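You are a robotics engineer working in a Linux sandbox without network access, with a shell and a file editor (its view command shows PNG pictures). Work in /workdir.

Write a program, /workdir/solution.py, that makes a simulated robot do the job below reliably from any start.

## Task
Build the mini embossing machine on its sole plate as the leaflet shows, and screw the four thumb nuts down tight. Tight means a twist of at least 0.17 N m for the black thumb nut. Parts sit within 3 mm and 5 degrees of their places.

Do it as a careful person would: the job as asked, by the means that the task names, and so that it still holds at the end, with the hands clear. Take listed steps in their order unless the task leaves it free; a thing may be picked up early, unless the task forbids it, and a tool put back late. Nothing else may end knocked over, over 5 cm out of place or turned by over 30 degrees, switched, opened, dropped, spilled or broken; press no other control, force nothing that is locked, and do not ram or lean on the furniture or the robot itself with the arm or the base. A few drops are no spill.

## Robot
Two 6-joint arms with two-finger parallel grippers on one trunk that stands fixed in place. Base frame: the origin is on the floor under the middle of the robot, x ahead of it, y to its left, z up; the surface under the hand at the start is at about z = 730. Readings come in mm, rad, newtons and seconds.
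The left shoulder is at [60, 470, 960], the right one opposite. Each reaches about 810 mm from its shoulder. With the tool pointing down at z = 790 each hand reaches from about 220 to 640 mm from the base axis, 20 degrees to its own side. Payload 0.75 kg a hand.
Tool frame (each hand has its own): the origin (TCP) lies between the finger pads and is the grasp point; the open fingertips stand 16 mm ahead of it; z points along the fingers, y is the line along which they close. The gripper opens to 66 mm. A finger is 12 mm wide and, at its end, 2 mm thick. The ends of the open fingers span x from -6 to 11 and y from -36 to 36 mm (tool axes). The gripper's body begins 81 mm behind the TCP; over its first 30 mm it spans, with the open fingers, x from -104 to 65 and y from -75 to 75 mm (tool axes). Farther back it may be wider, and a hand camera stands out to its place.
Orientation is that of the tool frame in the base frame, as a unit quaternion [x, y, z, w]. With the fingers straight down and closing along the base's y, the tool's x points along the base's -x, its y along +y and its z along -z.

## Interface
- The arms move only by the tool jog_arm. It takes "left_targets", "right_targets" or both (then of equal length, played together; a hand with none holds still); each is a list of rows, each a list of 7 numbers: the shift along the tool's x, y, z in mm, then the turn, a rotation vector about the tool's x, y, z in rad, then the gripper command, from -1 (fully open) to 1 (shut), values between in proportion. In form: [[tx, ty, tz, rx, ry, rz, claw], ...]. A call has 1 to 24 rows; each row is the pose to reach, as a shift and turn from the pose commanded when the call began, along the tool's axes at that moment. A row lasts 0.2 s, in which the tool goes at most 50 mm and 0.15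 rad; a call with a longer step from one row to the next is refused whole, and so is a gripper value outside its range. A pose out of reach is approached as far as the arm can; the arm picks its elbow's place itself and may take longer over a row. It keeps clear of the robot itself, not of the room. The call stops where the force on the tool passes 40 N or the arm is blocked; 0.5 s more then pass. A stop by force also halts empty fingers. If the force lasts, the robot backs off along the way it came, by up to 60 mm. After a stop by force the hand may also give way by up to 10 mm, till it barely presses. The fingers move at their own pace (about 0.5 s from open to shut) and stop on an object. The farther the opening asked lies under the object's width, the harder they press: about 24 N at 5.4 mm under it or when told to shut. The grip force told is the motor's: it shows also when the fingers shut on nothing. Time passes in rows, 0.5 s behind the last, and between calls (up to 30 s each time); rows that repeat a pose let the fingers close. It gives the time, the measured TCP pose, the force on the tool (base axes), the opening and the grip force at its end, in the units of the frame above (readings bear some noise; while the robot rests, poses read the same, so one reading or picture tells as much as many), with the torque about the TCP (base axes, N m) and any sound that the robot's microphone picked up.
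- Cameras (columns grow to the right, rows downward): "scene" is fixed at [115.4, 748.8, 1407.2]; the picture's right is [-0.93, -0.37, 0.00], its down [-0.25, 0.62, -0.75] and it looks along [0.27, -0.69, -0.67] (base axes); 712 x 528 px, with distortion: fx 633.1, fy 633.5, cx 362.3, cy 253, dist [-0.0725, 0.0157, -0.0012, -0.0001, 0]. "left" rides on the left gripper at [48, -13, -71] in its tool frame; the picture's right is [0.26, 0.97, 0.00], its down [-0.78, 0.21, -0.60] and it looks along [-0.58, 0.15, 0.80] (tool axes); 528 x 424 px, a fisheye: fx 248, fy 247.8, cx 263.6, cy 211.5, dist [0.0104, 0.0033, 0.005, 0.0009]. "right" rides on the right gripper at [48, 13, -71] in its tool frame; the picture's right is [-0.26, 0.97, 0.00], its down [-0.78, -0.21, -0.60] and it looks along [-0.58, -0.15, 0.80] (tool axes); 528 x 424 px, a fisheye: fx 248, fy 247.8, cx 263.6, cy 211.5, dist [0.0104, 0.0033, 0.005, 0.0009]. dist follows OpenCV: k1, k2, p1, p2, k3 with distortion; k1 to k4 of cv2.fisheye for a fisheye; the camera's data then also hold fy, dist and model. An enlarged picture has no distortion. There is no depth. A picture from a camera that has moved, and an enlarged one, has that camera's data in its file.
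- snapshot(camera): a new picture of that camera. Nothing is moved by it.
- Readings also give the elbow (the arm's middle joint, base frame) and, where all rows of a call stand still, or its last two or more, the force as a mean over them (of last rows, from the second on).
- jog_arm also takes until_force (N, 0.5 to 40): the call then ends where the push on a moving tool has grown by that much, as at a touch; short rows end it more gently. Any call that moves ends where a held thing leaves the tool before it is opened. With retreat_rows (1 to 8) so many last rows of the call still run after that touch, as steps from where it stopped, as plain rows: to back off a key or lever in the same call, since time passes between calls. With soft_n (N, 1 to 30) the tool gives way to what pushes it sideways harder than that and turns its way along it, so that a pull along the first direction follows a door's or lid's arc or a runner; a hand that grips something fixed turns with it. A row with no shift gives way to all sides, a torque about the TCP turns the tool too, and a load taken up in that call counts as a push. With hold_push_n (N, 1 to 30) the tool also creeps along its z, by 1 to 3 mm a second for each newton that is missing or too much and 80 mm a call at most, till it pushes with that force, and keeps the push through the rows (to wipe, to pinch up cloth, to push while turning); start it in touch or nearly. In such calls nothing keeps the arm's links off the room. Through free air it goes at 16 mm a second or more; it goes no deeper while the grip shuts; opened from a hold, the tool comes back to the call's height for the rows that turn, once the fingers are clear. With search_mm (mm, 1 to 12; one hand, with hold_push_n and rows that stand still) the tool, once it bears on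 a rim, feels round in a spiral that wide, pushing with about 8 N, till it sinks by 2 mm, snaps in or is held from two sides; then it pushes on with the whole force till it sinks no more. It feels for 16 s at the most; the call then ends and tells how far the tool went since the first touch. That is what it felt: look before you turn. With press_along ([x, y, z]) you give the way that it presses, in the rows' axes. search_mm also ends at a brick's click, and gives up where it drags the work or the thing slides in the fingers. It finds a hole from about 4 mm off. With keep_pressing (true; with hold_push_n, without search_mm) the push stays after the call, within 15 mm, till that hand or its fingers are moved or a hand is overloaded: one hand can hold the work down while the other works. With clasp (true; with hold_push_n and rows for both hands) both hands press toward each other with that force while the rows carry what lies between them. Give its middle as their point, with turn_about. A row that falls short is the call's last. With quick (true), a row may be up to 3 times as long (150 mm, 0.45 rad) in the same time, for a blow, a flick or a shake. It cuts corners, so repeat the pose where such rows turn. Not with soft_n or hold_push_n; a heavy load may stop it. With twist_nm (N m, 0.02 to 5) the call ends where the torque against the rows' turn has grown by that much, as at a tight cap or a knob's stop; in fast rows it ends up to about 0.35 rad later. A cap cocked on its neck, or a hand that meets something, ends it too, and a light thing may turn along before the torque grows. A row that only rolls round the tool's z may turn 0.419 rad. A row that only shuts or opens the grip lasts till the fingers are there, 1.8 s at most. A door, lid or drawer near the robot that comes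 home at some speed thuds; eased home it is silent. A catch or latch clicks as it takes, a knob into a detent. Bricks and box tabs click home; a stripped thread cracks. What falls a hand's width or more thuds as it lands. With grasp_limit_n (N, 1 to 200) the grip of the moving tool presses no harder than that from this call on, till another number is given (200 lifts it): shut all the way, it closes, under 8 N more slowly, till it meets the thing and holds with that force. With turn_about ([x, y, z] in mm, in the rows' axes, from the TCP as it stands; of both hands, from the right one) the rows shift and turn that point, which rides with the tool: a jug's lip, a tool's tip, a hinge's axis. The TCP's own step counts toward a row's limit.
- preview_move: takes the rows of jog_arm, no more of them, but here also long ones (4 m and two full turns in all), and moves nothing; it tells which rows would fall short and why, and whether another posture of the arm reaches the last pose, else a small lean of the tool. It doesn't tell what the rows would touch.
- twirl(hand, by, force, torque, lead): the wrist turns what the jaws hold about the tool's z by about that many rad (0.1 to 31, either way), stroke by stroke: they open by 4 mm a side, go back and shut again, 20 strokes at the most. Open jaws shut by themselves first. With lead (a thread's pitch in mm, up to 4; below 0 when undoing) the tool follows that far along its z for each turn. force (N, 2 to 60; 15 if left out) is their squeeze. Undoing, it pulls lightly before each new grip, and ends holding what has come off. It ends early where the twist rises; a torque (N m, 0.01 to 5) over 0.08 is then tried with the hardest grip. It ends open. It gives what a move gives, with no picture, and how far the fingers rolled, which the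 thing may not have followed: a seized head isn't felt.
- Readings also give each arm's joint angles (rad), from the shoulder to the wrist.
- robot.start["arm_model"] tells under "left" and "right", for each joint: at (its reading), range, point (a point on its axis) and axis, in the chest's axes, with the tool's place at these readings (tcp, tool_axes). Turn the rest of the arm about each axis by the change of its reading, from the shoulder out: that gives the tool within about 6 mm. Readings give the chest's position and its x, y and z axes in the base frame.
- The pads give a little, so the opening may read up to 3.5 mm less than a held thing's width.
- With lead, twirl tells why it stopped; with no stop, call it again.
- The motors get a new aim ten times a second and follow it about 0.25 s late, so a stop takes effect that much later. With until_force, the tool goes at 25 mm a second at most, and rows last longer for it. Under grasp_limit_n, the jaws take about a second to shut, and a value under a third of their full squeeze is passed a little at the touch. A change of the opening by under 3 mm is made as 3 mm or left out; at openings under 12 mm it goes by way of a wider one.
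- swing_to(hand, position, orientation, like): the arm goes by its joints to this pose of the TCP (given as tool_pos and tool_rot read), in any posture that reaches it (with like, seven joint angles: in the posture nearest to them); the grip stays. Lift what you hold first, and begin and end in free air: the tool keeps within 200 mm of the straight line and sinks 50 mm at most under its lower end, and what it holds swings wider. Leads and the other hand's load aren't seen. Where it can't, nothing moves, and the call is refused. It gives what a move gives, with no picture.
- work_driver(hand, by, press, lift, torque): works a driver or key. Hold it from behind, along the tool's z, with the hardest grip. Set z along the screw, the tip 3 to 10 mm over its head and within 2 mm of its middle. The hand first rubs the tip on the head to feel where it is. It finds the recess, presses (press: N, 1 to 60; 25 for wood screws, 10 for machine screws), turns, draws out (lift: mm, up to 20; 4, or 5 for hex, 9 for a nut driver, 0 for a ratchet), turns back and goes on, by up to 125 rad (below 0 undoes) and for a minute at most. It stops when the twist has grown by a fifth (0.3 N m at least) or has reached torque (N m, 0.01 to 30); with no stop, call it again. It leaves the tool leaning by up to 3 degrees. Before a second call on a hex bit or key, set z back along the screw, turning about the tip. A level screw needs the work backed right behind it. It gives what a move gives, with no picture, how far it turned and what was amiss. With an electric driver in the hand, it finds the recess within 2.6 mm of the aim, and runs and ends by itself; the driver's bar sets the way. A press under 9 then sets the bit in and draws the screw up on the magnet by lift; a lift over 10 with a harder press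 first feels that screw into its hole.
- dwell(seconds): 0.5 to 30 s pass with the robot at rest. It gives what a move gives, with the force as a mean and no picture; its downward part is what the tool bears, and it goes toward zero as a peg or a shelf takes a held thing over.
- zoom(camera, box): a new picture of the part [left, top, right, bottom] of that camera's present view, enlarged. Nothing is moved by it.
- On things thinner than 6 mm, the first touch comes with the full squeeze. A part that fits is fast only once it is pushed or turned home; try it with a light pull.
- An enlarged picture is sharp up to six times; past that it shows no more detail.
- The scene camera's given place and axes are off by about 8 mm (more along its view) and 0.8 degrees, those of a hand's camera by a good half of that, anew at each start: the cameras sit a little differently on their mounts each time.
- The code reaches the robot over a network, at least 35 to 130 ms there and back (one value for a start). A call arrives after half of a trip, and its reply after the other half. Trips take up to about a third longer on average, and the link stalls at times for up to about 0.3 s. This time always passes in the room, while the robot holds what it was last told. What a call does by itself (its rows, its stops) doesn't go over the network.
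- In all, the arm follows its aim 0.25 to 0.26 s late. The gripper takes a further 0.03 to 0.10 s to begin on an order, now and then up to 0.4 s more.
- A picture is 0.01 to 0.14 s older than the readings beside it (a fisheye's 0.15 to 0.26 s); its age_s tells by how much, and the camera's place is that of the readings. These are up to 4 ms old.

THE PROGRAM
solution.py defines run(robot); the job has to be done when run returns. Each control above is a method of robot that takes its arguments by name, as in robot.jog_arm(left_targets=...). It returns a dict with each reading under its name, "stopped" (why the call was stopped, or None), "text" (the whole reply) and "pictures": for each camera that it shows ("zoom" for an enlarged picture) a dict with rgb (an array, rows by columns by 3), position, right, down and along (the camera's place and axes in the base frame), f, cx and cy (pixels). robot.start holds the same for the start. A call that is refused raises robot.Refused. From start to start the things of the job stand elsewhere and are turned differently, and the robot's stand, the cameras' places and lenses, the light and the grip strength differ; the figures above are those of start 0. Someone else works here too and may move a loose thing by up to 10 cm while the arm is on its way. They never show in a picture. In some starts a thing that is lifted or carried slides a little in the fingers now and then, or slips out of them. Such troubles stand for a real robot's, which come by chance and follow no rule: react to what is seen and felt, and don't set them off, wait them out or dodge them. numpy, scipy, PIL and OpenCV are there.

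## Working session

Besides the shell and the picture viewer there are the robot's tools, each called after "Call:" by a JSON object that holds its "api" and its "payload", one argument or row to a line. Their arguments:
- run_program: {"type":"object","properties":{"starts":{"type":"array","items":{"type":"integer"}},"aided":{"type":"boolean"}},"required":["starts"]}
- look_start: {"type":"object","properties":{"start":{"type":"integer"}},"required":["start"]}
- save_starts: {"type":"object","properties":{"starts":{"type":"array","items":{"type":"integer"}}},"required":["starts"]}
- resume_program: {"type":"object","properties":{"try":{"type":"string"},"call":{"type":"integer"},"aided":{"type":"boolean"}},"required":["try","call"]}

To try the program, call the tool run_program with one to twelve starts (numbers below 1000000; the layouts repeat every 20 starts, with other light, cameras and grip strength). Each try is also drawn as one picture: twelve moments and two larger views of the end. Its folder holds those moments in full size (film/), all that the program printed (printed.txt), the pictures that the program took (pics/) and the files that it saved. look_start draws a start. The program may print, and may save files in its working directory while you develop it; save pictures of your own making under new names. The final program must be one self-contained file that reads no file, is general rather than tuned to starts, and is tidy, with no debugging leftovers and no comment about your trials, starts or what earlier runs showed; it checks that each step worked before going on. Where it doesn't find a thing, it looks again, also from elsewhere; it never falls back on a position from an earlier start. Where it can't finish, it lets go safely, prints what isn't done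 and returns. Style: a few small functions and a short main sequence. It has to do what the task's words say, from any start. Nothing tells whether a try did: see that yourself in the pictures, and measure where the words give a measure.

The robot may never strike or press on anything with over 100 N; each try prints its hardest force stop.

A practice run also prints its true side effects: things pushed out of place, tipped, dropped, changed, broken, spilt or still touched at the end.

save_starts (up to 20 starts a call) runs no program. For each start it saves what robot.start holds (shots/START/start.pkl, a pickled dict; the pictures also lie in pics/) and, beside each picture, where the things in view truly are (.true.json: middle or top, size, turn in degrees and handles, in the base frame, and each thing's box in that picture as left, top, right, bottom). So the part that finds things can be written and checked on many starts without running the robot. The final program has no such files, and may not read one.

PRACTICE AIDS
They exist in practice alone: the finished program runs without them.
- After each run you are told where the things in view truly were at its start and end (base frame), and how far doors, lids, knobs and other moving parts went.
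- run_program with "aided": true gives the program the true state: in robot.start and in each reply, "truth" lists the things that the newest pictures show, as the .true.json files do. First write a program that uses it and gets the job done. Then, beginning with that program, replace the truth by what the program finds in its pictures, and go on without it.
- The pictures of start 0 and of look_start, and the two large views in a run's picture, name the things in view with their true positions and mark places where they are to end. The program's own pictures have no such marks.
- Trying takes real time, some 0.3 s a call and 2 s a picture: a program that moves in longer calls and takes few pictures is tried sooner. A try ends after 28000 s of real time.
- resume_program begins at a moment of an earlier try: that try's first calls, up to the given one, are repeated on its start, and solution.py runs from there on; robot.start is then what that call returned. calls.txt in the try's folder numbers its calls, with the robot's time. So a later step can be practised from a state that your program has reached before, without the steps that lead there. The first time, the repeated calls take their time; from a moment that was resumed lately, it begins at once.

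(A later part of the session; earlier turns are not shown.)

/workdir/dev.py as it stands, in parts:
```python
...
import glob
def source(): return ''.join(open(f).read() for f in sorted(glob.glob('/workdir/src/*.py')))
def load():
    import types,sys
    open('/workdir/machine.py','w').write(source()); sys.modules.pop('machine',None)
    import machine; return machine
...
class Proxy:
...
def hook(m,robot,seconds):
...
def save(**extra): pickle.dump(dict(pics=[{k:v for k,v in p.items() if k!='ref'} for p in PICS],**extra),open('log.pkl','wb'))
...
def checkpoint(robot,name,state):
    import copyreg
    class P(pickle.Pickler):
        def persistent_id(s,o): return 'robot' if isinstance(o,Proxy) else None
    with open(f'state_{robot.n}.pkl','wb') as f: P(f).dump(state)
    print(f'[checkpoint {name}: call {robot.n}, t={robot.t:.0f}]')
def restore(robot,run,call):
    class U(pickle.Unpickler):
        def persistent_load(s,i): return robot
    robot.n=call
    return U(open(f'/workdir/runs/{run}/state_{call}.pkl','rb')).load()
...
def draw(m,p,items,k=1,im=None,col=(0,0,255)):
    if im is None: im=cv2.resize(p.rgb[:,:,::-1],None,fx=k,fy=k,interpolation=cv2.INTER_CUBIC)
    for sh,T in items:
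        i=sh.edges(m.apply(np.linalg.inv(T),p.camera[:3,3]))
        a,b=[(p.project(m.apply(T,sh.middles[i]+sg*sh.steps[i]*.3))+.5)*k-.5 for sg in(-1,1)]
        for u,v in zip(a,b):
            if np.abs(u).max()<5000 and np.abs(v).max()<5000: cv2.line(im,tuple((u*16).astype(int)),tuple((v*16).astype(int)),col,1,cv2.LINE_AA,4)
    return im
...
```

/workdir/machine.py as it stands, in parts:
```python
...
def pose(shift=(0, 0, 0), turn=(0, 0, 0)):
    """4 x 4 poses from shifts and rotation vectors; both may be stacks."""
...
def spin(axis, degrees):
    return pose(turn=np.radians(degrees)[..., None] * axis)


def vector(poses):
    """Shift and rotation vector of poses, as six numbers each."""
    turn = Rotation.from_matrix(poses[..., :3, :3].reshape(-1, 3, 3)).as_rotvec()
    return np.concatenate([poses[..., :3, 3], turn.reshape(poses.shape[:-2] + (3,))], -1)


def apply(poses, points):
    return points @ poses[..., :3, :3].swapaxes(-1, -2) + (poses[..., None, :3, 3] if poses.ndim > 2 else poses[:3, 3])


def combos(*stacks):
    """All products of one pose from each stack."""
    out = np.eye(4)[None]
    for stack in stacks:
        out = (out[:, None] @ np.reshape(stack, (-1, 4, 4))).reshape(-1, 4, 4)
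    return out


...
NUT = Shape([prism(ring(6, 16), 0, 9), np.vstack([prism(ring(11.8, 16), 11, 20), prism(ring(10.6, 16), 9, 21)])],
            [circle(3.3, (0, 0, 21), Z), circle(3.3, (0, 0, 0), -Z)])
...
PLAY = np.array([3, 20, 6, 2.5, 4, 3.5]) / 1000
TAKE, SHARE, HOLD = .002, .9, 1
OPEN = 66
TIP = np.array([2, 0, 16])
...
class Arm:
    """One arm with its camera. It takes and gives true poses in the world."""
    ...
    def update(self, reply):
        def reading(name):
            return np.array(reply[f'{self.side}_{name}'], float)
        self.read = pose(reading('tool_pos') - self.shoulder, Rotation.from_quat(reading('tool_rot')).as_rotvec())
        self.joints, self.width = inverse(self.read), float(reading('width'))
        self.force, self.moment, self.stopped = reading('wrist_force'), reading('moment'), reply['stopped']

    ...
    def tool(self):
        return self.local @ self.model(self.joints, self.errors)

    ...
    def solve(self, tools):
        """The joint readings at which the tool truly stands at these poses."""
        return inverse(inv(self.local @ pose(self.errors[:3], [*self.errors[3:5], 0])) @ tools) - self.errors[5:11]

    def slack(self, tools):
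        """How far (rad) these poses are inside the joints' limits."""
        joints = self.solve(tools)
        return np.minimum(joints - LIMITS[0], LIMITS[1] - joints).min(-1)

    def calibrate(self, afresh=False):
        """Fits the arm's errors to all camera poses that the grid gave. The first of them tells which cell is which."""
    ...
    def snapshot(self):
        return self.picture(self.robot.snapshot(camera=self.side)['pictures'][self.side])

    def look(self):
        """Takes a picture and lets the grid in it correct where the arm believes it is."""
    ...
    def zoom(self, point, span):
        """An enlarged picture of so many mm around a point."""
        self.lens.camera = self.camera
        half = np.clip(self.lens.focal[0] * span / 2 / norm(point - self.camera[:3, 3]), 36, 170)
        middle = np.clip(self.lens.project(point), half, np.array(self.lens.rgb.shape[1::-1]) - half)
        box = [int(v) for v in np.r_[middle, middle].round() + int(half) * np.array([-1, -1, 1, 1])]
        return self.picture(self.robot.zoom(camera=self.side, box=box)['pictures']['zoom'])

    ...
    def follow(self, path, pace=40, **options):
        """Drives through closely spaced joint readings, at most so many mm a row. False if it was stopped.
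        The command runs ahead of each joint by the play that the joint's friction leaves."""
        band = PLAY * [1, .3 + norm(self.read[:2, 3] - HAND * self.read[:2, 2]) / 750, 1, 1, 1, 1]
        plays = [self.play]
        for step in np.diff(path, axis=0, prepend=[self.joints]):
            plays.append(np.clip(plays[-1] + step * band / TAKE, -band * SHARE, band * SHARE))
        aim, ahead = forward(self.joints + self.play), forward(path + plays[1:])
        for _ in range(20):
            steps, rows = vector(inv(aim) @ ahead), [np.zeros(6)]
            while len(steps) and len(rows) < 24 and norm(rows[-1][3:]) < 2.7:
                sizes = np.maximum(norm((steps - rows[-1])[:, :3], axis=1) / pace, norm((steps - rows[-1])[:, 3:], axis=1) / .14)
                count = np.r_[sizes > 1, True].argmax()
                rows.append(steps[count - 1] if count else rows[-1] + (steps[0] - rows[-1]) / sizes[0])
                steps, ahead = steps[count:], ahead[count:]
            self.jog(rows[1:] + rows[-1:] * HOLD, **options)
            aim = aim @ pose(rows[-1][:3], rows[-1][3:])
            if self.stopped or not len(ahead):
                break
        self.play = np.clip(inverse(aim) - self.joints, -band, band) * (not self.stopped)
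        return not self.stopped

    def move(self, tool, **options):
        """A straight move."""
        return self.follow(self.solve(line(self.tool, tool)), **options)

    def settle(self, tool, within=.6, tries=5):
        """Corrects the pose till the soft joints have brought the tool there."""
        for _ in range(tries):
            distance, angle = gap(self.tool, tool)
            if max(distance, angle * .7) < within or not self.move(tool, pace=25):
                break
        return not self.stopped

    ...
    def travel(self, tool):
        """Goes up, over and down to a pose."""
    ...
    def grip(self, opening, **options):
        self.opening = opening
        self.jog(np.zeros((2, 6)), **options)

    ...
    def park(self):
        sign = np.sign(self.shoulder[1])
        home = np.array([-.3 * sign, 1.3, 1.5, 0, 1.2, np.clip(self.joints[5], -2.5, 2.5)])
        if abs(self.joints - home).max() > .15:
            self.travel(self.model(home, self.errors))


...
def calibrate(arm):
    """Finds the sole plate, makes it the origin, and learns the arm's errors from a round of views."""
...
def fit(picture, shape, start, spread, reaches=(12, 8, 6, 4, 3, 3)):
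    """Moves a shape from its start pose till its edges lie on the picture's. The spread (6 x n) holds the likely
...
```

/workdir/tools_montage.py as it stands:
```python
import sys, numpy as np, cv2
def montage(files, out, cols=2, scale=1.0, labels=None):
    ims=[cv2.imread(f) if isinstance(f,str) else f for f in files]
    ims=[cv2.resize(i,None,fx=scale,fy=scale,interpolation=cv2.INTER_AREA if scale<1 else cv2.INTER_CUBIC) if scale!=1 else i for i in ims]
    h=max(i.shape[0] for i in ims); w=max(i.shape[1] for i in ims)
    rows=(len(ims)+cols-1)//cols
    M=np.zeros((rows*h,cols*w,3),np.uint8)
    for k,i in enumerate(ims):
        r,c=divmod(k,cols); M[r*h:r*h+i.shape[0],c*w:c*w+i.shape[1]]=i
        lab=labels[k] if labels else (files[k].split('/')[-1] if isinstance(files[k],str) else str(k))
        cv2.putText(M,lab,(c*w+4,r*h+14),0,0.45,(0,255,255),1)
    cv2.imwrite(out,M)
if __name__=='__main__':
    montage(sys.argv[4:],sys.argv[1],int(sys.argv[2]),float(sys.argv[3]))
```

```bash
cd /workdir
python3 - <<'EOF'
p='/workdir/src/d_arm.py'; s=open(p).read()
s=s.replace("TAKE, SHARE, HOLD = .002, .9, 1\n","").replace("rows[-1:] * HOLD","rows[-1:]").replace("step * band / TAKE, -band * SHARE, band * SHARE","step * band / .002, -.8 * band, .8 * band")
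open(p,'w').write(s)
EOF
python3 dev.py; cat > exphelp.py <<'EOF'
import dev,machine as m,numpy as np,time,cv2
from machine import *
FREE=np.diag([3,3,3,.08,.08,.08]); FLAT=np.diag([5,5,.5,.003,.003,.1])
def show(p,items,name): cv2.imwrite(name+'.png',dev.draw(m,p,items))
def rep(a,tag,goal=None):
    snd=[l for l in a.robot.last['text'].split('\n') if 'sound' in l or 'heard' in l]
    print(f'{tag}: t={a.robot.t:.0f}',a.tool[:3,3].round(1),'F',a.force.round(0),'M',a.moment,'w',a.width,a.stopped or '',*snd, '' if goal is None else f'err {(a.tool[:3,3]-goal[:3,3]).round(1)} {np.degrees(vector(a.tool@inv(goal))[3:]).round(1)}')
def grasp(point,yaw,lean): return pose(point)@spin(Z,yaw)@spin(Y,180+lean)@pose(-TIP)
EOF
cat > solution.py <<'EOF'
import sys,os; os.environ['OPENBLAS_NUM_THREADS']='1'; sys.path.insert(0,'/workdir')
from exphelp import *
def run(robot):
    robot=dev.hook(m,robot,900); t0=time.time()
    try:
        a=Arm(robot,'right'); Arm(robot,'left').park(); calibrate(a)
        sh=NUT; T=pose([-21,-219,0]); G=grasp([0,0,10],210,0); goal=pose([-28,-46,110])
        a.grip(38); a.travel(T@G@pose(-45*Z)); a.look(); p=a.zoom(apply(T,sh.middle),70); T2,sc=fit(p,sh,T,FLAT[:,:5]); print(sc,vector(inv(T)@T2)); show(p,[(sh,T2)],'a0'); T=pose(T2[:3,3]*[1,1,0])
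        a.settle(T@G@pose(-15*Z),1.5,3); a.settle(T@G,1.2); rep(a,'down',T@G)
        a.grip(0); rep(a,'shut'); held=inv(a.tool)@T; a.load=apply(held,sh.corners)
        a.move(pose(30*Z)@a.tool,pace=15)
        def inhand(name,P=None):
            P0=a.tool@held if P is None else P
            p=a.zoom(apply(P0,sh.middle),50); P,sc=fit(p,sh,P0,np.diag([2,2,2,.04,.04,.04])[:,:5]); h=inv(a.tool)@P; print(name,round(sc,2),P[:3,3],P[:3,2]); show(p,[(sh,P)],name); return h
        held=inhand('a1'); goal=goal@spin(Z,-20)
        a.travel(pose(15*Z)@goal@inv(held)); a.look(); held=inhand('a2'); a.settle(pose(4*Z)@goal@inv(held),.6,6); rep(a,'set',pose(4*Z)@goal@inv(held))
        dev.checkpoint(robot,'above',(a,held,goal))
        for z in (0,-3,-3,-3):
            g=pose([0,0,z])@goal@inv(held); a.move(g,pace=6); rep(a,f'z{z}',g)
        inhand('a3'); a.load=a.load[:0]
        base=goal@inv(held); axis=pose(goal[:3,3])
        def arc(f,t,z): return pose(z*Z)@axis@spin(Z,np.linspace(f,t,100))@inv(axis)@base
        ang=0; z=a.tool[2,3]-base[2,3]
        for k in range(24):
            path=arc(ang,-100,z); a.follow(a.solve(path)); rep(a,f'turn{k}',path[-1]); z=a.tool[2,3]-base[2,3]
            a.grip(33)
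            if k%3==0:
                h=inhand(f'b{k}',goal@pose(z*Z)); 
            ang=80; path=arc(-100,ang,z); a.follow(a.solve(path)); a.settle(path[-1],1.5,2); a.grip(0)
    finally:
        dev.save(); print('real',round(time.time()-t0),'cpu',round(time.process_time()))
EOF
```

```text
(no output)
```

Call:
{"api": "run_program", "payload": {
  "starts": [0]
}}

```text
start 0: the program ran to its end; ended at 429 s after 250 calls; force stops 0; side effects: none; picture: runs/015_start0/film.png
truly, at the start (base frame, mm): teal bearing block middle [291.0, 74.0, 757.0], turned -5.0 degrees; teal bearing block middle [495.0, -109.0, 757.0], turned 16.0 degrees; cream bearing block middle [515.0, 108.0, 768.0], turned -50.0 degrees; cream bearing block middle [379.0, 214.0, 768.0], turned 155.0 degrees; orange bearing block middle [530.0, 201.0, 759.0], turned -26.0 degrees; orange bearing block middle [409.0, 311.0, 759.0], turned -7.0 degrees; plain steel roller middle [506.0, -245.0, 769.0], turned -90.0 degrees; roller with crank middle [435.0, -261.0, 780.0], turned -90.0 degrees; cream feed bed middle [537.0, 308.0, 762.0], turned -135.0 degrees; cream feed bed middle [372.0, 404.0, 754.0], turned 86.0 degrees; teal machine hood middle [315.0, -170.0, 768.0], turned -90.0 degrees; black thumb nut middle [342.0, -401.0, 740.0], turned 149.0 degrees; black thumb nut middle [410.0, -397.0, 740.0], turned 100.0 degrees; black thumb nut middle [394.0, -214.0, 757.0], turned -91.0 degrees; black thumb nut middle [338.0, -349.0, 757.0], turned 78.0 degrees; sole plate middle [415.0, 5.0, 802.0], turned -90.0 degrees
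truly, at the end (base frame, mm): teal bearing block middle [291.0, 74.0, 757.0], turned -5.0 degrees; teal bearing block middle [495.0, -109.0, 757.0], turned 17.0 degrees; cream bearing block middle [515.0, 108.0, 768.0], turned -50.0 degrees; cream bearing block middle [379.0, 214.0, 768.0], turned 155.0 degrees; orange bearing block middle [530.0, 201.0, 759.0], turned -26.0 degrees; orange bearing block middle [409.0, 311.0, 759.0], turned -7.0 degrees; plain steel roller middle [506.0, -245.0, 769.0], turned -90.0 degrees; roller with crank middle [436.0, -260.0, 780.0], turned -90.0 degrees; cream feed bed middle [537.0, 308.0, 762.0], turned -135.0 degrees; cream feed bed middle [372.0, 404.0, 754.0], turned 87.0 degrees; teal machine hood middle [315.0, -170.0, 768.0], turned -90.0 degrees; black thumb nut middle [342.0, -401.0, 740.0], turned 149.0 degrees; black thumb nut middle [410.0, -397.0, 740.0], turned 100.0 degrees; black thumb nut middle [342.0, -78.0, 759.0], turned 125.0 degrees; black thumb nut middle [338.0, -349.0, 757.0], turned 78.0 degrees; sole plate middle [415.0, 5.0, 802.0], turned -90.0 degrees
[ 0.  -3.5 11.2] [-0.9 -1.3 91.1]
turn6: t=163 [-34.  -45.4 201.9] F [ -7. -12.  -2.] M [ 0.16 -0.04  0.06] w 0.0  err [-1.9 -2.6 12.1] [-1.1 -1.6 91.2]
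b6 0.13 [-27.97 -45.27 177.75] [ 0.02 -0.02  1.  ]
turn7: t=178 [-33.  -46.  215.5] F [-5. -9. -1.] M [0.12 0.01 0.04] w 0.0  err [-0.9 -3.2 13.6] [-0.8 -1.7 90.7]
turn8: t=193 [-33.3 -46.  227. ] F [-6. -9. -2.] M [0.07 0.09 0.03] w 0.0  err [-1.3 -3.2 11.5] [-0.8 -1.5 90.8]
turn9: t=208 [-33.  -45.  237.7] F [ -9. -14.  -5.] M [ 0.14 -0.02  0.05] w 0.0  err [-1.  -2.1 10.7] [-0.5 -1.7 90.8]
b9 0.13 [-27.14 -45.8  214.02] [-0.01  0.    1.  ]
turn10: t=223 [-34.  -46.5 250. ] F [-12. -19.  -8.] M [ 0.3  -0.21  0.08] w 0.0  err [-1.9 -3.6 12.3] [-0.6 -1.4 90.8]
turn11: t=238 [-33.1 -45.7 263.1] F [ -6. -10.  -3.] M [0.04 0.08 0.02] w 0.0  err [-1.  -2.8 13.1] [-0.6 -1.6 90.7]
turn12: t=253 [-34.1 -46.  275.5] F [-11. -16.  -7.] M [0.07 0.   0.06] w 0.0  err [-2.  -3.2 12.4] [-0.5 -1.5 90.6]
b12 0.15 [-27.81 -45.89 250.56] [-0.03 -0.    1.  ]
turn13: t=268 [-33.9 -45.4 284. ] F [4. 5. 6.] M [-0.27  0.3   0.04] w 0.0  err [-1.8 -2.6  8.5] [-0.7 -1.4 90.8]
turn14: t=283 [-33.  -48.3 292.9] F [-14. -21. -11.] M [ 0.34 -0.17  0.05] w 0.0  err [-0.9 -5.4  8.9] [ 0.2 -1.2 90.4]
turn15: t=298 [-27.8 -50.4 301.9] F [-16. -22. -11.] M [ 0.37 -0.18  0.06] w 0.0  err [ 4.2 -7.6  9. ] [-0.1 -1.2 90.3]
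b15 0.16 [-27.1  -45.78 278.22] [-0.02 -0.02  1.  ]
turn16: t=312 [-24.  -53.6 304.5] F [-13. -17.  -9.] M [ 0.22 -0.1   0.06] w 0.0  err [  8.1 -10.8   2.7] [ 0.1 -1.  90.2]
turn17: t=328 [-24.  -54.  316.2] F [-15. -20. -11.] M [ 0.37 -0.13  0.09] w 0.0  err [  8.1 -11.2  11.7] [ 0.2 -1.5 90.2]
turn18: t=343 [-24.7 -52.9 324.6] F [-4. -8. -2.] M [ 0.28 -0.17  0.07] w 0.0  err [  7.4 -10.1   8.4] [ 0.4 -1.4 91.8]
b18 0.12 [-29.08 -46.   298.94] [0.02 0.03 1.  ]
turn19: t=358 [-23.7 -53.7 315.5] F [0. 1. 2.] M [ 0.17 -0.05  0.13] w 0.0  err [  8.4 -10.9  -9.1] [-0.1  0.3 92. ]
turn20: t=370 [-22.1 -57.5 292.4] F [-15. -21. -11.] M [ 0.35 -0.13  0.1 ] w 0.0  err [ 10.  -14.6 -23.1] [ 0.4  1.9 91.4]
turn21: t=386 [-29.6 -55.1 299.6] F [-14. -20. -11.] M [ 0.34 -0.13  0.09] w 0.0  err [  2.4 -12.2   7.2] [ 0.9 -1.6 90.4]
b21 0.12 [-29.   -45.86 273.33] [ 0.01 -0.    1.  ]
turn22: t=401 [-24.5 -53.1 306. ] F [-15. -21. -12.] M [ 0.39 -0.16  0.07] w 0.0  err [  7.6 -10.3   6.4] [ 0.5 -0.8 90. ]
turn23: t=417 [-23.4 -54.  313.8] F [ -6. -11.  -4.] M [0.08 0.03 0.07] w 0.0  err [  8.7 -11.2   7.9] [-0.1 -1.6 90. ]
real 382 cpu 4
```

```bash
cd /workdir && head -24 runs/015_start0/printed.txt; R=runs/015_start0; python3 tools_montage.py tmp/m.png 4 .7 $R/a0.png $R/a1.png $R/a2.png $R/a3.png
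```

```text
0.41223870331343054 [ 0.27 -0.1   0.84 -0.    0.    0.  ]
down: t=55 [ -24.5 -219.9   24.9] F [-9.  0. -2.] M [ 0.27 -0.53 -0.36] w 37.0  err [-2.   0.2 -1.1] [-0.2  0.3  0. ]
shut: t=56 [ -20.9 -224.    25.3] F [-5. -2.  0.] M [-0.09 -0.1  -0.1 ] w 22.9  
a1 0.14 [ -23.05 -222.37   23.44] [0.06 0.02 1.  ]
a2 0.15 [-28.2  -46.34 124.26] [0.01 0.02 1.  ]
set: t=67 [-29.2 -50.1 139.4] F [13. 16.  0.] M [-0.27  0.3   0.  ] w 22.9  err [1.2 0.5 0.5] [-0.  -0.2  0.1]
[checkpoint above: call 46, t=67]
z0: t=68 [-30.6 -49.8 136.4] F [6. 8. 3.] M [-0.34  0.09  0.02] w 22.9  err [-0.1  0.8  1.5] [ 0.2 -0.1 -0. ]
z-3: t=70 [-30.6 -49.9 135.1] F [-3. -3.  8.] M [-0.04  0.21 -0.04] w 22.9  err [-0.2  0.7  3.2] [ 0.2 -0.1 -0. ]
z-3: t=71 [-30.5 -49.8 135.1] F [ 2.  4. 11.] M [-0.31  0.36 -0.03] w 22.9  err [-0.   0.8  3.2] [ 0.2 -0.2 -0. ]
z-3: t=72 [-30.4 -49.8 135.1] F [ 0.  3. 12.] M [-0.28  0.34 -0.01] w 22.9  err [0.  0.8 3.2] [ 0.2 -0.2 -0. ]
a3 0.2 [-28.08 -44.76 111.26] [ 0.01 -0.01  1.  ]
turn0: t=76 [-33.1 -42.5 135.4] F [-11. -14.   1.] M [-0.06  0.04  0.  ] w 22.9  err [-1.   0.3  0.3] [0.1 0.1 0.3]
b0 0.07 [-28.84 -46.04 111.1 ] [ 0.02 -0.03  1.  ]
turn1: t=88 [-30.7 -47.4 143.1] F [-10. -15.  -2.] M [ 0.27 -0.29  0.06] w 0.0  err [ 1.3 -4.6  7.8] [-0.9 -1.1 91. ]
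turn2: t=102 [-33.4 -44.1 155.2] F [-10. -16.  -3.] M [ 0.37 -0.13  0.07] w 0.0  err [-1.4 -1.3 12.1] [-1.  -1.7 91.4]
turn3: t=118 [-33.2 -44.5 166.7] F [ -8. -12.  -2.] M [ 0.1  -0.11  0.03] w 0.0  err [-1.1 -1.6 11.5] [-1.2 -1.5 91.5]
b3 0.11 [-27.27 -45.97 140.44] [-0.03  0.02  1.  ]
turn4: t=133 [-33.4 -44.4 178.6] F [-4. -6.  0.] M [0.03 0.03 0.03] w 0.0  err [-1.3 -1.5 11.8] [-0.9 -2.1 91.2]
turn5: t=148 [-32.1 -46.3 189.8] F [-10. -17.  -4.] M [ 0.34 -0.14  0.03] w 0.0  err [ 0.  -3.5 11.2] [-0.9 -1.3 91.1]
turn6: t=163 [-34.  -45.4 201.9] F [ -7. -12.  -2.] M [ 0.16 -0.04  0.06] w 0.0  err [-1.9 -2.6 12.1] [-1.1 -1.6 91.2]
b6 0.13 [-27.97 -45.27 177.75] [ 0.02 -0.02  1.  ]
turn7: t=178 [-33.  -46.  215.5] F [-5. -9. -1.] M [0.12 0.01 0.04] w 0.0  err [-0.9 -3.2 13.6] [-0.8 -1.7 90.7]
turn8: t=193 [-33.3 -46.  227. ] F [-6. -9. -2.] M [0.07 0.09 0.03] w 0.0  err [-1.3 -3.2 11.5] [-0.8 -1.5 90.8]
```

View /workdir/tmp/m.png

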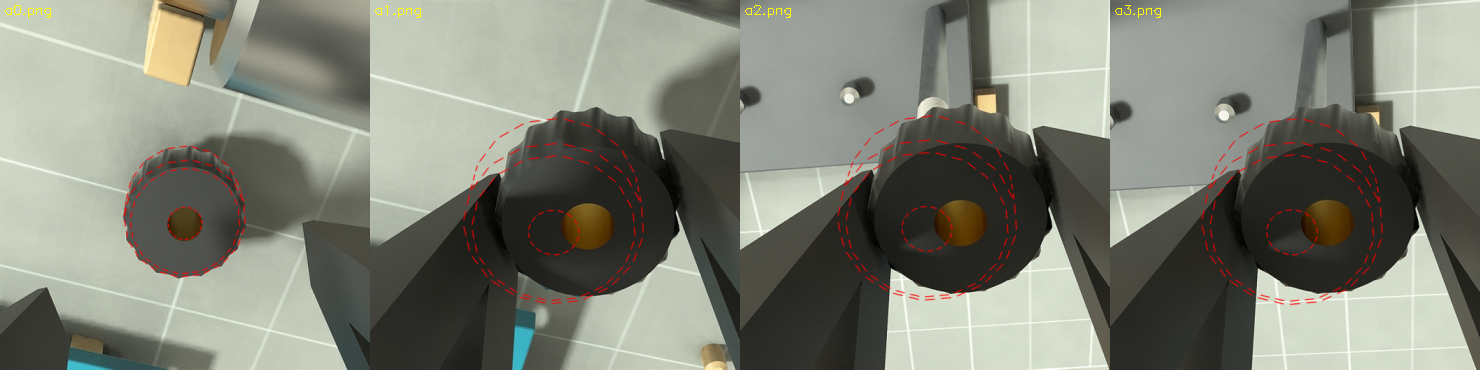

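```bash
cd /workdir && cat > solution.py <<'EOF'
import sys,os; os.environ['OPENBLAS_NUM_THREADS']='1'; sys.path.insert(0,'/workdir')
from exphelp import *
def run(robot):
    robot=dev.hook(m,robot,900); t0=time.time()
    try:
        a=Arm(robot,'right'); Arm(robot,'left').park(); calibrate(a)
        sh=NUT; T=pose([-21,-219,0]); G=grasp([0,0,10],170,0); goal=pose([-28,-46,110])
        a.grip(36); a.travel(T@G@pose(-45*Z)); a.look(); p=a.zoom(apply(T,sh.middle),90); T2,sc=fit(p,sh,T,FLAT[:,:5]); print(sc,vector(inv(T)@T2)); T=pose(T2[:3,3]*[1,1,0])
        a.settle(T@G@pose(-15*Z),1.5,3); a.settle(T@G,1.2); rep(a,'down',T@G)
        a.grip(0); rep(a,'shut'); held=inv(a.tool)@T; held[1,3]=0; a.load=apply(held,sh.corners)
        a.move(pose(30*Z)@a.tool,pace=15)
        def inhand(name,P=None):
            P0=a.tool@held if P is None else P
            p=a.zoom(apply(P0,sh.middle),80); P,sc=fit(p,sh,P0,np.diag([2,2,2,.04,.04,.04])[:,:5],(20,14,10,7,5,3,3)); h=inv(a.tool)@P; print(name,round(sc,2),P[:3,3],P[:3,2]); show(p,[(sh,P)],name); return h
        held=inhand('a1')
        angs=np.arange(-180,180,5); ok=angs[a.slack(combos(goal,spin(Z,angs),inv(held)))>.1]; print(ok)
        hi=20; lo=-160
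        goal0=goal; goal=goal@spin(Z,hi)
        a.travel(pose(15*Z)@goal@inv(held)); a.look(); held=inhand('a2'); a.settle(pose(4*Z)@goal@inv(held),.6,6); rep(a,'set',pose(4*Z)@goal@inv(held))
        dev.checkpoint(robot,'above',(a,held,goal))
        for z in (-2,-3):
            g=pose([0,0,z])@goal@inv(held); a.move(g,pace=6); rep(a,f'z{z}',g)
        inhand('a3'); a.load=a.load[:0]
        base=goal0@inv(held); axis=pose(goal[:3,3])
        def arc(f,t,z): return pose(z*Z)@axis@spin(Z,np.linspace(f,t,100))@inv(axis)@base
        z=0
        for k in range(22):
            path=arc(hi,lo,z-1); a.follow(a.solve(path)); rep(a,f'turn{k}',path[-1]); z=max(a.tool[2,3]-base[2,3],-10)
            a.grip(33)
            if k%2==0: z=(a.tool@inhand(f'b{k}',pose(z*Z)@a.tool@held@pose((base[2,3]-a.tool[2,3])*Z)))[2,3]-110
            path=arc(lo,hi,z); a.follow(a.solve(path)); a.settle(path[-1],1.5,2); a.grip(0)
            if a.width<15: break
    finally:
        dev.save(); print('real',round(time.time()-t0),'cpu',round(time.process_time()))
EOF
```

```text
(no output)
```

Call:
{"api": "run_program", "payload": {
  "starts": [0]
}}

```text
start 0: the program ran to its end; ended at 434 s after 217 calls; force stops 0; side effects: mp nut is still touched; picture: runs/016_start0/film.png
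truly, at the start (base frame, mm): teal bearing block middle [291.0, 74.0, 757.0], turned -5.0 degrees; teal bearing block middle [495.0, -109.0, 757.0], turned 16.0 degrees; cream bearing block middle [515.0, 108.0, 768.0], turned -50.0 degrees; cream bearing block middle [379.0, 214.0, 768.0], turned 155.0 degrees; orange bearing block middle [530.0, 201.0, 759.0], turned -26.0 degrees; orange bearing block middle [409.0, 311.0, 759.0], turned -7.0 degrees; plain steel roller middle [506.0, -245.0, 769.0], turned -90.0 degrees; roller with crank middle [435.0, -261.0, 780.0], turned -90.0 degrees; cream feed bed middle [537.0, 308.0, 762.0], turned -135.0 degrees; cream feed bed middle [372.0, 404.0, 754.0], turned 86.0 degrees; teal machine hood middle [315.0, -170.0, 768.0], turned -90.0 degrees; black thumb nut middle [342.0, -401.0, 740.0], turned 149.0 degrees; black thumb nut middle [410.0, -397.0, 740.0], turned 100.0 degrees; black thumb nut middle [394.0, -214.0, 757.0], turned -91.0 degrees; black thumb nut middle [338.0, -349.0, 757.0], turned 78.0 degrees; sole plate middle [415.0, 5.0, 802.0], turned -90.0 degrees
truly, at the end (base frame, mm): teal bearing block middle [291.0, 74.0, 757.0], turned -5.0 degrees; teal bearing block middle [495.0, -109.0, 757.0], turned 16.0 degrees; cream bearing block middle [515.0, 108.0, 768.0], turned -50.0 degrees; cream bearing block middle [379.0, 214.0, 768.0], turned 155.0 degrees; orange bearing block middle [530.0, 201.0, 759.0], turned -26.0 degrees; orange bearing block middle [409.0, 311.0, 759.0], turned -7.0 degrees; plain steel roller middle [506.0, -245.0, 769.0], turned -90.0 degrees; roller with crank middle [435.0, -261.0, 780.0], turned -90.0 degrees; cream feed bed middle [537.0, 308.0, 762.0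], turned -135.0 degrees; cream feed bed middle [372.0, 404.0, 753.0], turned 87.0 degrees; teal machine hood middle [315.0, -170.0, 768.0], turned -90.0 degrees; black thumb nut middle [342.0, -401.0, 740.0], turned 149.0 degrees; black thumb nut middle [410.0, -397.0, 740.0], turned 100.0 degrees; black thumb nut middle [387.0, -41.0, 860.0], turned -80.0 degrees; black thumb nut middle [338.0, -349.0, 757.0], turned 78.0 degrees; sole plate middle [415.0, 5.0, 802.0], turned -90.0 degrees
.] M [-0.45  0.21  0.11] w 22.6  err [-0.   0.6 -0.4] [0.  0.1 0.2]
b4 0.58 [-28.22 -45.42 108.45] [-0.04  0.    1.  ]
turn5: t=158 [-24.5 -45.7 129.9] F [14. 18.  0.] M [-0.21  0.17  0.09] w 22.6  err [-0.   0.1 -0.7] [-0.1  0.3  0.2]
turn6: t=175 [-25.  -45.3 127.1] F [14. 19.  1.] M [-0.54  0.2   0.14] w 22.6  err [-0.5  0.6 -1.8] [ 0.2 -0.2  0.6]
b6 0.6 [-28.53 -45.43 107.08] [-0.04  0.    1.  ]
turn7: t=193 [-24.3 -45.9 128.4] F [16. 21. -0.] M [-0.41  0.29  0.05] w 22.6  err [ 0.1 -0.  -0.9] [0.3 0.3 0.3]
turn8: t=208 [-25.1 -45.1 127.4] F [13. 18.  2.] M [-0.49  0.13  0.06] w 22.6  err [-0.6  0.7  0. ] [0.2 0.1 0.2]
b8 0.6 [-28.01 -45.25 106.23] [-0.04  0.    1.  ]
turn9: t=224 [-23.8 -45.5 129.3] F [14. 19.  2.] M [-0.56  0.07  0.11] w 22.6  err [0.7 0.4 0.9] [0.2 0.1 0.5]
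turn10: t=239 [-24.2 -45.  128.3] F [ 9. 11.  0.] M [-0.21 -0.14  0.1 ] w 22.6  err [ 0.3  0.8 -0. ] [0.2 0.  0.1]
b10 0.59 [-28.7  -45.22 105.57] [-0.04  0.    1.  ]
turn11: t=257 [-25.1 -45.2 127.1] F [14. 18.  2.] M [-0.4   0.25  0.2 ] w 22.6  err [-0.6  0.6 -0.6] [-0.2  0.1  0.7]
turn12: t=274 [-23.5 -44.8 126.5] F [11. 14.  0.] M [-0.12 -0.04  0.28] w 23.0  err [1.  1.  0.4] [0.  0.1 0.6]
b12 0.61 [-28.68 -45.34 105.24] [-0.04  0.01  1.  ]
turn13: t=292 [-24.5 -45.2 127.5] F [14. 18. -0.] M [-0.31  0.11  0.27] w 23.0  err [-0.   0.7  0.1] [0.2 0.1 0.6]
turn14: t=307 [-24.6 -45.4 127.6] F [ 1.  0. -1.] M [ 0.22 -0.32  0.21] w 23.0  err [-0.1  0.5  1.1] [0.2 0.  0.6]
b14 0.6 [-28.53 -45.6  105.09] [-0.03  0.01  1.  ]
turn15: t=325 [-23.9 -45.  128.5] F [14. 19.  2.] M [-0.36  0.21  0.25] w 23.0  err [0.6 0.8 1.2] [ 0.2 -0.1  1. ]
turn16: t=341 [-24.7 -45.1 127.4] F [ 8. 10.  0.] M [-0.01  0.    0.23] w 23.0  err [-0.2  0.8 -0.1] [ 0.2 -0.2  0.7]
b16 0.6 [-28.63 -45.29 105.03] [-0.04  0.    1.  ]
turn17: t=359 [-25.3 -45.2 127.7] F [ 9. 14. -1.] M [-0.14  0.04  0.23] w 23.0  err [-0.8  0.6  0.5] [0.1 0.1 1. ]
turn18: t=375 [-25.2 -45.1 127. ] F [15. 19.  2.] M [-0.42  0.17  0.25] w 23.0  err [-0.7  0.7  0.3] [0.1 0.  1.3]
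b18 0.61 [-28.66 -45.34 104.85] [-0.03  0.    1.  ]
turn19: t=392 [-24.3 -45.4 127.7] F [15. 19.  2.] M [-0.41  0.12  0.24] w 23.0  err [0.2 0.5 0.6] [ 0.4 -0.2  1.2]
turn20: t=409 [-24.8 -45.1 128. ] F [4. 6. 1.] M [ 0.14 -0.22  0.25] w 23.0  err [-0.3  0.8  1.3] [ 0.3 -0.2  0.8]
b20 0.59 [-28.56 -45.49 105.24] [-0.04  0.01  1.  ]
turn21: t=424 [-24.3 -45.1 129.1] F [11. 15.  0.] M [-0.38  0.14  0.31] w 23.0  err [0.2 0.8 1.6] [ 0.4 -0.3  0.8]
real 796 cpu 4
```

```bash
cd /workdir && head -20 runs/016_start0/printed.txt; R=runs/016_start0; python3 tools_montage.py tmp/m.png 4 .7 $R/a0.png $R/a1.png $R/a3.png $R/b0.png $R/b10.png $R/b12.png $R/b14.png $R/b16.png 2>/dev/null || python3 tools_montage.py tmp/m.png 4 .7 $R/a1.png $R/a3.png $R/b0.png $R/b10.png $R/b12.png $R/b14.png $R/b16.png $R/b18.png; ls $R; sed -n 50,75p $R/calls.txt
```

```text
0.4558393882796477 [-0.07 -0.12  0.63  0.    0.    0.  ]
down: t=52 [ -23.  -219.2   25.7] F [-7. -7.  3.] M [ 0.25 -0.28  0.03] w 36.0  err [ 0.  -0.4 -0.3] [-0.1 -0.1 -0.2]
shut: t=54 [ -23.4 -218.5   25.9] F [-3. -2.  4.] M [ 0.02 -0.18  0.03] w 22.6  
a1 0.61 [ -24.23 -221.46   27.41] [ 0.07 -0.01  1.  ]
[-180 -175 -170 -165 -160 -155 -150 -145 -140 -135 -130 -125 -120 -115 -110 -105 -100  -95  -90  -85  -80  -75  -70  -65  -60  -55  -50  -45  -40  -35  -30  -25  -20  -15  -10   -5    0    5   10
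   15   20   25   30   35   40   45   80   85   90   95  100  105  110  115  120  125  130  135  140  145  150  155  160  165  170  175]
a2 0.57 [-26.67 -44.26 125.91] [-0.    0.01  1.  ]
set: t=64 [-31.4 -46.7 136.3] F [-2. -3. -6.] M [ 0.26 -0.27  0.02] w 22.6  err [ 0.2 -0.5 -0.8] [-0.2  0.  -0.1]
[checkpoint above: call 45, t=64]
z-2: t=66 [-31.1 -46.  133.4] F [ 4.  5. 13.] M [-0.32  0.19 -0.04] w 22.6  err [0.4 0.1 2.2] [ 0.1 -0.1 -0.2]
z-3: t=67 [-31.  -45.9 133.3] F [ 4.  5. 14.] M [-0.38  0.2  -0.04] w 22.6  err [0.5 0.2 3.1] [ 0.1 -0.1 -0.2]
a3 0.57 [-26.39 -46.07 112.25] [0.06 0.02 1.  ]
turn0: t=74 [-23.7 -45.  132.5] F [14. 19.  3.] M [-0.36  0.04  0.15] w 22.6  err [0.8 0.8 0.3] [ 0.2 -0.3  0.3]
b0 0.58 [-27.77 -45.33 110.13] [-0.04  0.    1.  ]
turn1: t=92 [-23.2 -45.5 130.6] F [16. 20.  0.] M [-0.17  0.09  0.08] w 22.6  err [ 1.3  0.3 -1.7] [-0.1  0.2  0. ]
turn2: t=109 [-24.3 -45.5 129.2] F [16. 19.  1.] M [-0.5   0.08  0.11] w 22.6  err [ 0.2  0.3 -0.4] [ 0.  -0.   0.1]
b2 0.58 [-28.33 -45.84 109.17] [-0.04  0.    1.  ]
turn3: t=124 [-24.5 -45.2 132. ] F [15. 20.  2.] M [-0.46  0.1   0.11] w 22.6  err [-0.   0.6  0.6] [-0.  -0.4  0.1]
turn4: t=140 [-24.5 -45.2 130.6] F [14. 18.  1.] M [-0.45  0.21  0.11] w 22.6  err [-0.   0.6 -0.4] [0.  0.1 0.2]
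b4 0.58 [-28.22 -45.42 108.45] [-0.04  0.    1.  ]
a1.png
a2.png
a3.png
b0.png
b10.png
b12.png
b14.png
b16.png
b18.png
b2.png
b20.png
b4.png
b6.png
b8.png
calls.txt
film
film.png
log.pkl
pics
printed.txt
solution.py
state_45.pkl
50 74.0 s jog_arm
51 75.2 s jog_arm
52 75.3 s zoom
53 80.5 s jog_arm
54 81.8 s jog_arm
55 82.8 s jog_arm
56 83.8 s jog_arm
57 85.0 s jog_arm
58 90.2 s jog_arm
59 91.5 s jog_arm
60 92.7 s jog_arm
61 97.9 s jog_arm
62 99.2 s jog_arm
63 100.2 s jog_arm
64 101.2 s jog_arm
65 102.3 s jog_arm
66 107.5 s jog_arm
67 108.9 s jog_arm
68 110.1 s jog_arm
69 110.1 s zoom
70 115.3 s jog_arm
71 116.7 s jog_arm
72 117.9 s jog_arm
73 123.0 s jog_arm
74 124.4 s jog_arm
75 125.6 s jog_arm
```

View /workdir/tmp/m.png

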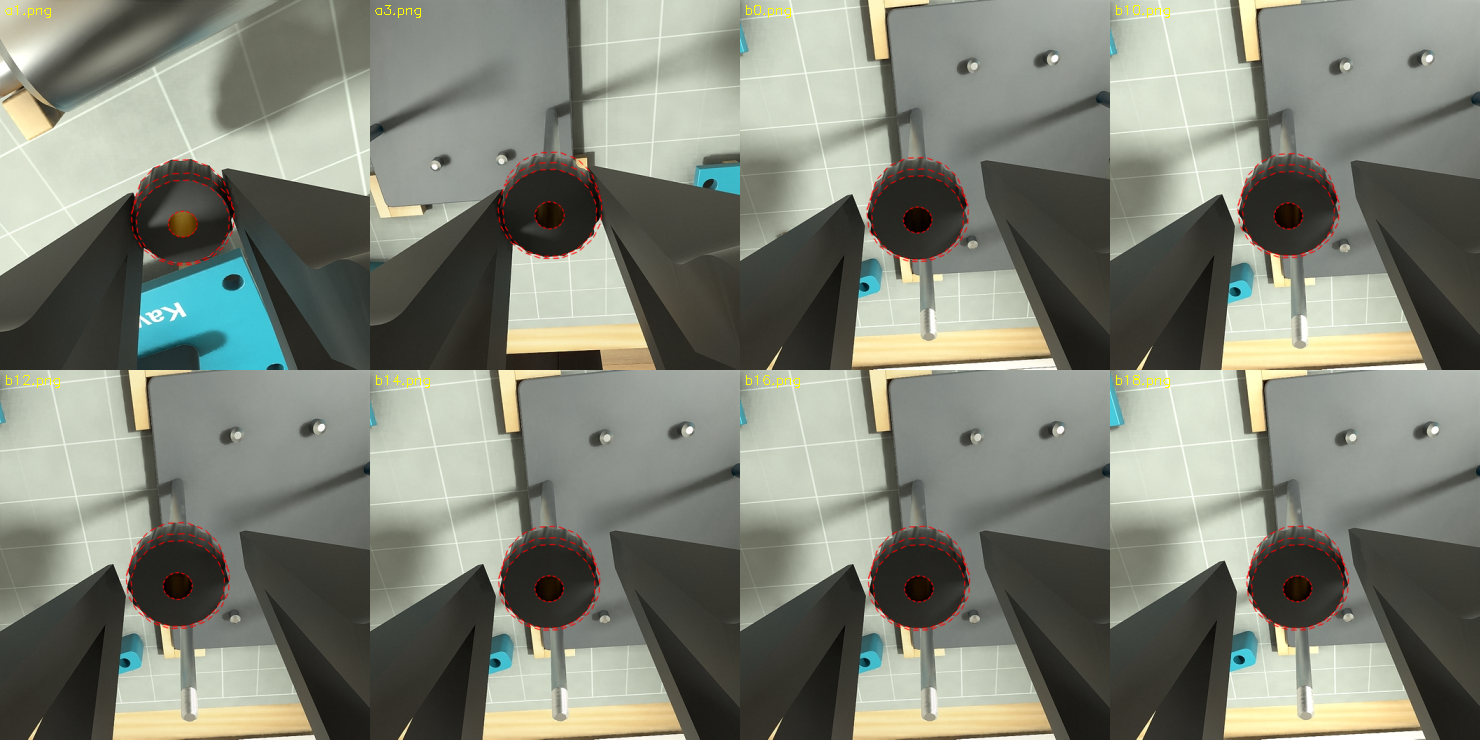

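```bash
cd /workdir
awk '$2>220 && $2<262' runs/016_start0/calls.txt
```

```text
118 222.4 s jog_arm
119 223.8 s jog_arm
120 224.9 s jog_arm
121 230.1 s jog_arm
122 231.5 s jog_arm
123 232.7 s jog_arm
124 237.8 s jog_arm
125 239.2 s jog_arm
126 240.4 s jog_arm
127 240.4 s zoom
128 245.6 s jog_arm
129 247.0 s jog_arm
130 248.0 s jog_arm
131 249.0 s jog_arm
132 250.2 s jog_arm
133 255.5 s jog_arm
134 256.9 s jog_arm
135 258.0 s jog_arm
```

```bash
cd /workdir && cat > solution.py <<'EOF'
import sys,os; os.environ['OPENBLAS_NUM_THREADS']='1'; sys.path.insert(0,'/workdir')
from exphelp import *
def run(robot):
    robot=dev.hook(m,robot,900); t0=time.time()
    try:
        a,held,goal=dev.restore(robot,'016_start0',45); a.update(robot.start); a.opening=0; a.load=a.load[:0]
        print([t for t in robot.start.get('truth',[]) if 'nut' in t['name']])
        base=a.tool; axis=pose([-28,-46,0]); out=[]
        def row(d,n=1,**k):
            a.jog([[0,0,0,0,0,d*(i+1)/n] for i in range(n)]+[[0,0,0,0,0,d]]*1,**k)
        for rep_ in range(3):
            r0=a.read; c=0; s=''
            for i in range(24):
                row(.1); c+=.1; s+=f'{a.moment[2]*100:.0f}/{(c-vector(inv(r0)@a.read)[5])*1000:.0f}/{a.width} '
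            print(s); a.grip(33); r=robot.snapshot(camera='right'); print([ (t['centre'],t['yaw'],{k:v for k,v in t.items() if k not in('name','centre','size','yaw','tilt','foot_top_z','box')}) for t in r.get('truth',[]) if 'nut' in t['name'] and t['centre'][2]>800])
            row(-2.4,7); a.grip(0)
        r=robot.twirl(hand='right',by=2.,force=40,torque=.3,lead=1.); print([l for l in r['text'].split('\n') if not l.startswith(('left','chest'))])
        r=robot.snapshot(camera='right'); print([t for t in r.get('truth',[]) if 'nut' in t['name'] and t['centre'][2]>800])
    finally:
        dev.save(); print('real',round(time.time()-t0),'cpu',round(time.process_time()))
EOF
```

```text
(no output)
```

Call:
{"api": "resume_program", "payload": {
  "try": "016_start0",
  "call": 132,
  "aided": true
}}

```text
start 0: the program ran to its end; ended at 337 s after 86 calls; force stops 0; side effects: none; picture: runs/017_start0/film.png
truly, at the start (base frame, mm): teal bearing block middle [291.0, 74.0, 757.0], turned -5.0 degrees; teal bearing block middle [495.0, -109.0, 757.0], turned 16.0 degrees; cream bearing block middle [515.0, 108.0, 768.0], turned -50.0 degrees; cream bearing block middle [379.0, 214.0, 768.0], turned 155.0 degrees; orange bearing block middle [530.0, 201.0, 759.0], turned -26.0 degrees; orange bearing block middle [409.0, 311.0, 759.0], turned -7.0 degrees; plain steel roller middle [506.0, -245.0, 769.0], turned -90.0 degrees; roller with crank middle [435.0, -261.0, 780.0], turned -90.0 degrees; cream feed bed middle [537.0, 308.0, 762.0], turned -135.0 degrees; cream feed bed middle [372.0, 404.0, 754.0], turned 86.0 degrees; teal machine hood middle [315.0, -170.0, 768.0], turned -90.0 degrees; black thumb nut middle [342.0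, -401.0, 740.0], turned 149.0 degrees; black thumb nut middle [410.0, -397.0, 740.0], turned 100.0 degrees; black thumb nut middle [394.0, -214.0, 757.0], turned -91.0 degrees; black thumb nut middle [338.0, -349.0, 757.0], turned 78.0 degrees; sole plate middle [415.0, 5.0, 802.0], turned -90.0 degrees
truly, at the end (base frame, mm): teal bearing block middle [291.0, 74.0, 757.0], turned -5.0 degrees; teal bearing block middle [495.0, -109.0, 757.0], turned 16.0 degrees; cream bearing block middle [515.0, 108.0, 768.0], turned -50.0 degrees; cream bearing block middle [379.0, 214.0, 768.0], turned 155.0 degrees; orange bearing block middle [530.0, 201.0, 759.0], turned -26.0 degrees; orange bearing block middle [409.0, 311.0, 759.0], turned -7.0 degrees; plain steel roller middle [506.0, -245.0, 769.0], turned -90.0 degrees; roller with crank middle [435.0, -261.0, 780.0], turned -90.0 degrees; cream feed bed middle [537.0, 308.0, 762.0], turned -135.0 degrees; cream feed bed middle [372.0, 404.0, 753.0], turned 87.0 degrees; teal machine hood middle [315.0, -170.0, 768.0], turned -90.0 degrees; black thumb nut middle [342.0, -401.0, 740.0], turned 149.0 degrees; black thumb nut middle [410.0, -397.0, 740.0], turned 100.0 degrees; black thumb nut middle [387.0, -41.0, 859.0], turned -79.0 degrees; black thumb nut middle [338.0, -349.0, 757.0], turned 78.0 degrees; sole plate middle [415.0, 5.0, 802.0], turned -90.0 degrees
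[{'name': 'black thumb nut', 'centre': [342.0, -401.0, 740.0], 'size': [24.0, 24.0, 21.0], 'yaw': 149.0, 'tilt': 0, 'foot_top_z': [730.0, 751.0]}, {'name': 'black thumb nut', 'centre': [410.0, -397.0, 740.0], 'size': [24.0, 24.0, 21.0], 'yaw': 100.0, 'tilt': 0, 'foot_top_z': [730.0, 751.0]}, {'name': 'black thumb nut', 'centre': [387.0, -41.0, 860.0], 'size': [24.0, 24.0, 21.0], 'yaw': 117.0, 'tilt': 0, 'foot_top_z': [850.0, 871.0]}, {'name': 'black thumb nut', 'centre': [338.0, -349.0, 757.0], 'size': [24.0, 24.0, 21.0], 'yaw': 78.0, 'tilt': 0, 'foot_top_z': [747.0, 768.0]}]
8/6/22.6 8/4/22.6 7/5/22.6 7/1/22.6 9/2/22.6 7/2/22.6 6/10/22.6 7/7/22.6 7/8/22.6 6/2/22.6 7/5/22.7 5/4/22.7 10/7/22.7 11/4/22.7 4/4/22.7 7/3/22.7 8/6/22.7 8/0/22.7 8/6/22.6 3/-0/22.6 6/4/22.6 12/9/22.6 5/5/22.6 0/2/22.6 
[([387.0, -41.0, 859.0], -23.0, {})]
10/14/22.9 6/14/23.0 4/14/23.0 7/9/23.0 11/12/23.0 16/16/23.0 15/17/23.0 21/21/23.0 20/14/23.0 14/14/22.7 21/19/22.6 29/24/22.6 32/24/22.7 29/22/22.7 28/25/23.0 19/19/23.0 11/17/22.9 13/15/22.6 30/28/22.6 35/23/22.7 39/27/23.0 19/19/22.2 34/29/22.2 2/7/21.4 
[([387.0, -41.0, 859.0], -79.0, {})]
19/14/22.7 7/7/22.6 22/19/22.2 10/9/22.6 1/-0/22.6 -2/-4/20.6 2/-11/0.0 5/-7/0.0 2/-10/0.0 8/-4/0.0 5/-6/0.0 5/-8/0.0 1/-9/0.0 4/-7/0.0 6/-6/0.0 3/-2/0.0 5/-7/0.0 2/-8/0.0 3/-10/0.0 6/-3/0.0 -1/-9/0.0 5/-12/0.0 5/-4/0.0 5/-4/0.0 
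[([385.0, -40.0, 860.0], -79.0, {})]
['time_s: 336.7', 'right_tool_pos: [391.3, -41.1, 887.1]', 'right_tool_rot: [0.995, 0.08, 0.054, -0.02]', 'right_wrist_force: [1.2, 2.1, 2.1]', 'right_mean force: [1.08, 2.62, 1.69]', 'right_moment: [-0.12, 0.09, -0.02]', 'right_width: 0.0', 'right_grasp_force: 18.6', 'right_joint angles: [0.934, 0.661, 0.0, 1.161, -0.058, 1.22, -2.351]', 'right_elbow: [198.0, -284.0, 1160.1]', 'fingers rolled: 0.0', 'strokes: 0', 'stopped: the jaws are shut, and hold nothing']
[{'name': 'black thumb nut', 'centre': [387.0, -41.0, 859.0], 'size': [24.0, 24.0, 21.0], 'yaw': -79.0, 'tilt': 0, 'foot_top_z': [849.0, 870.0]}]
real 223 cpu 1
```

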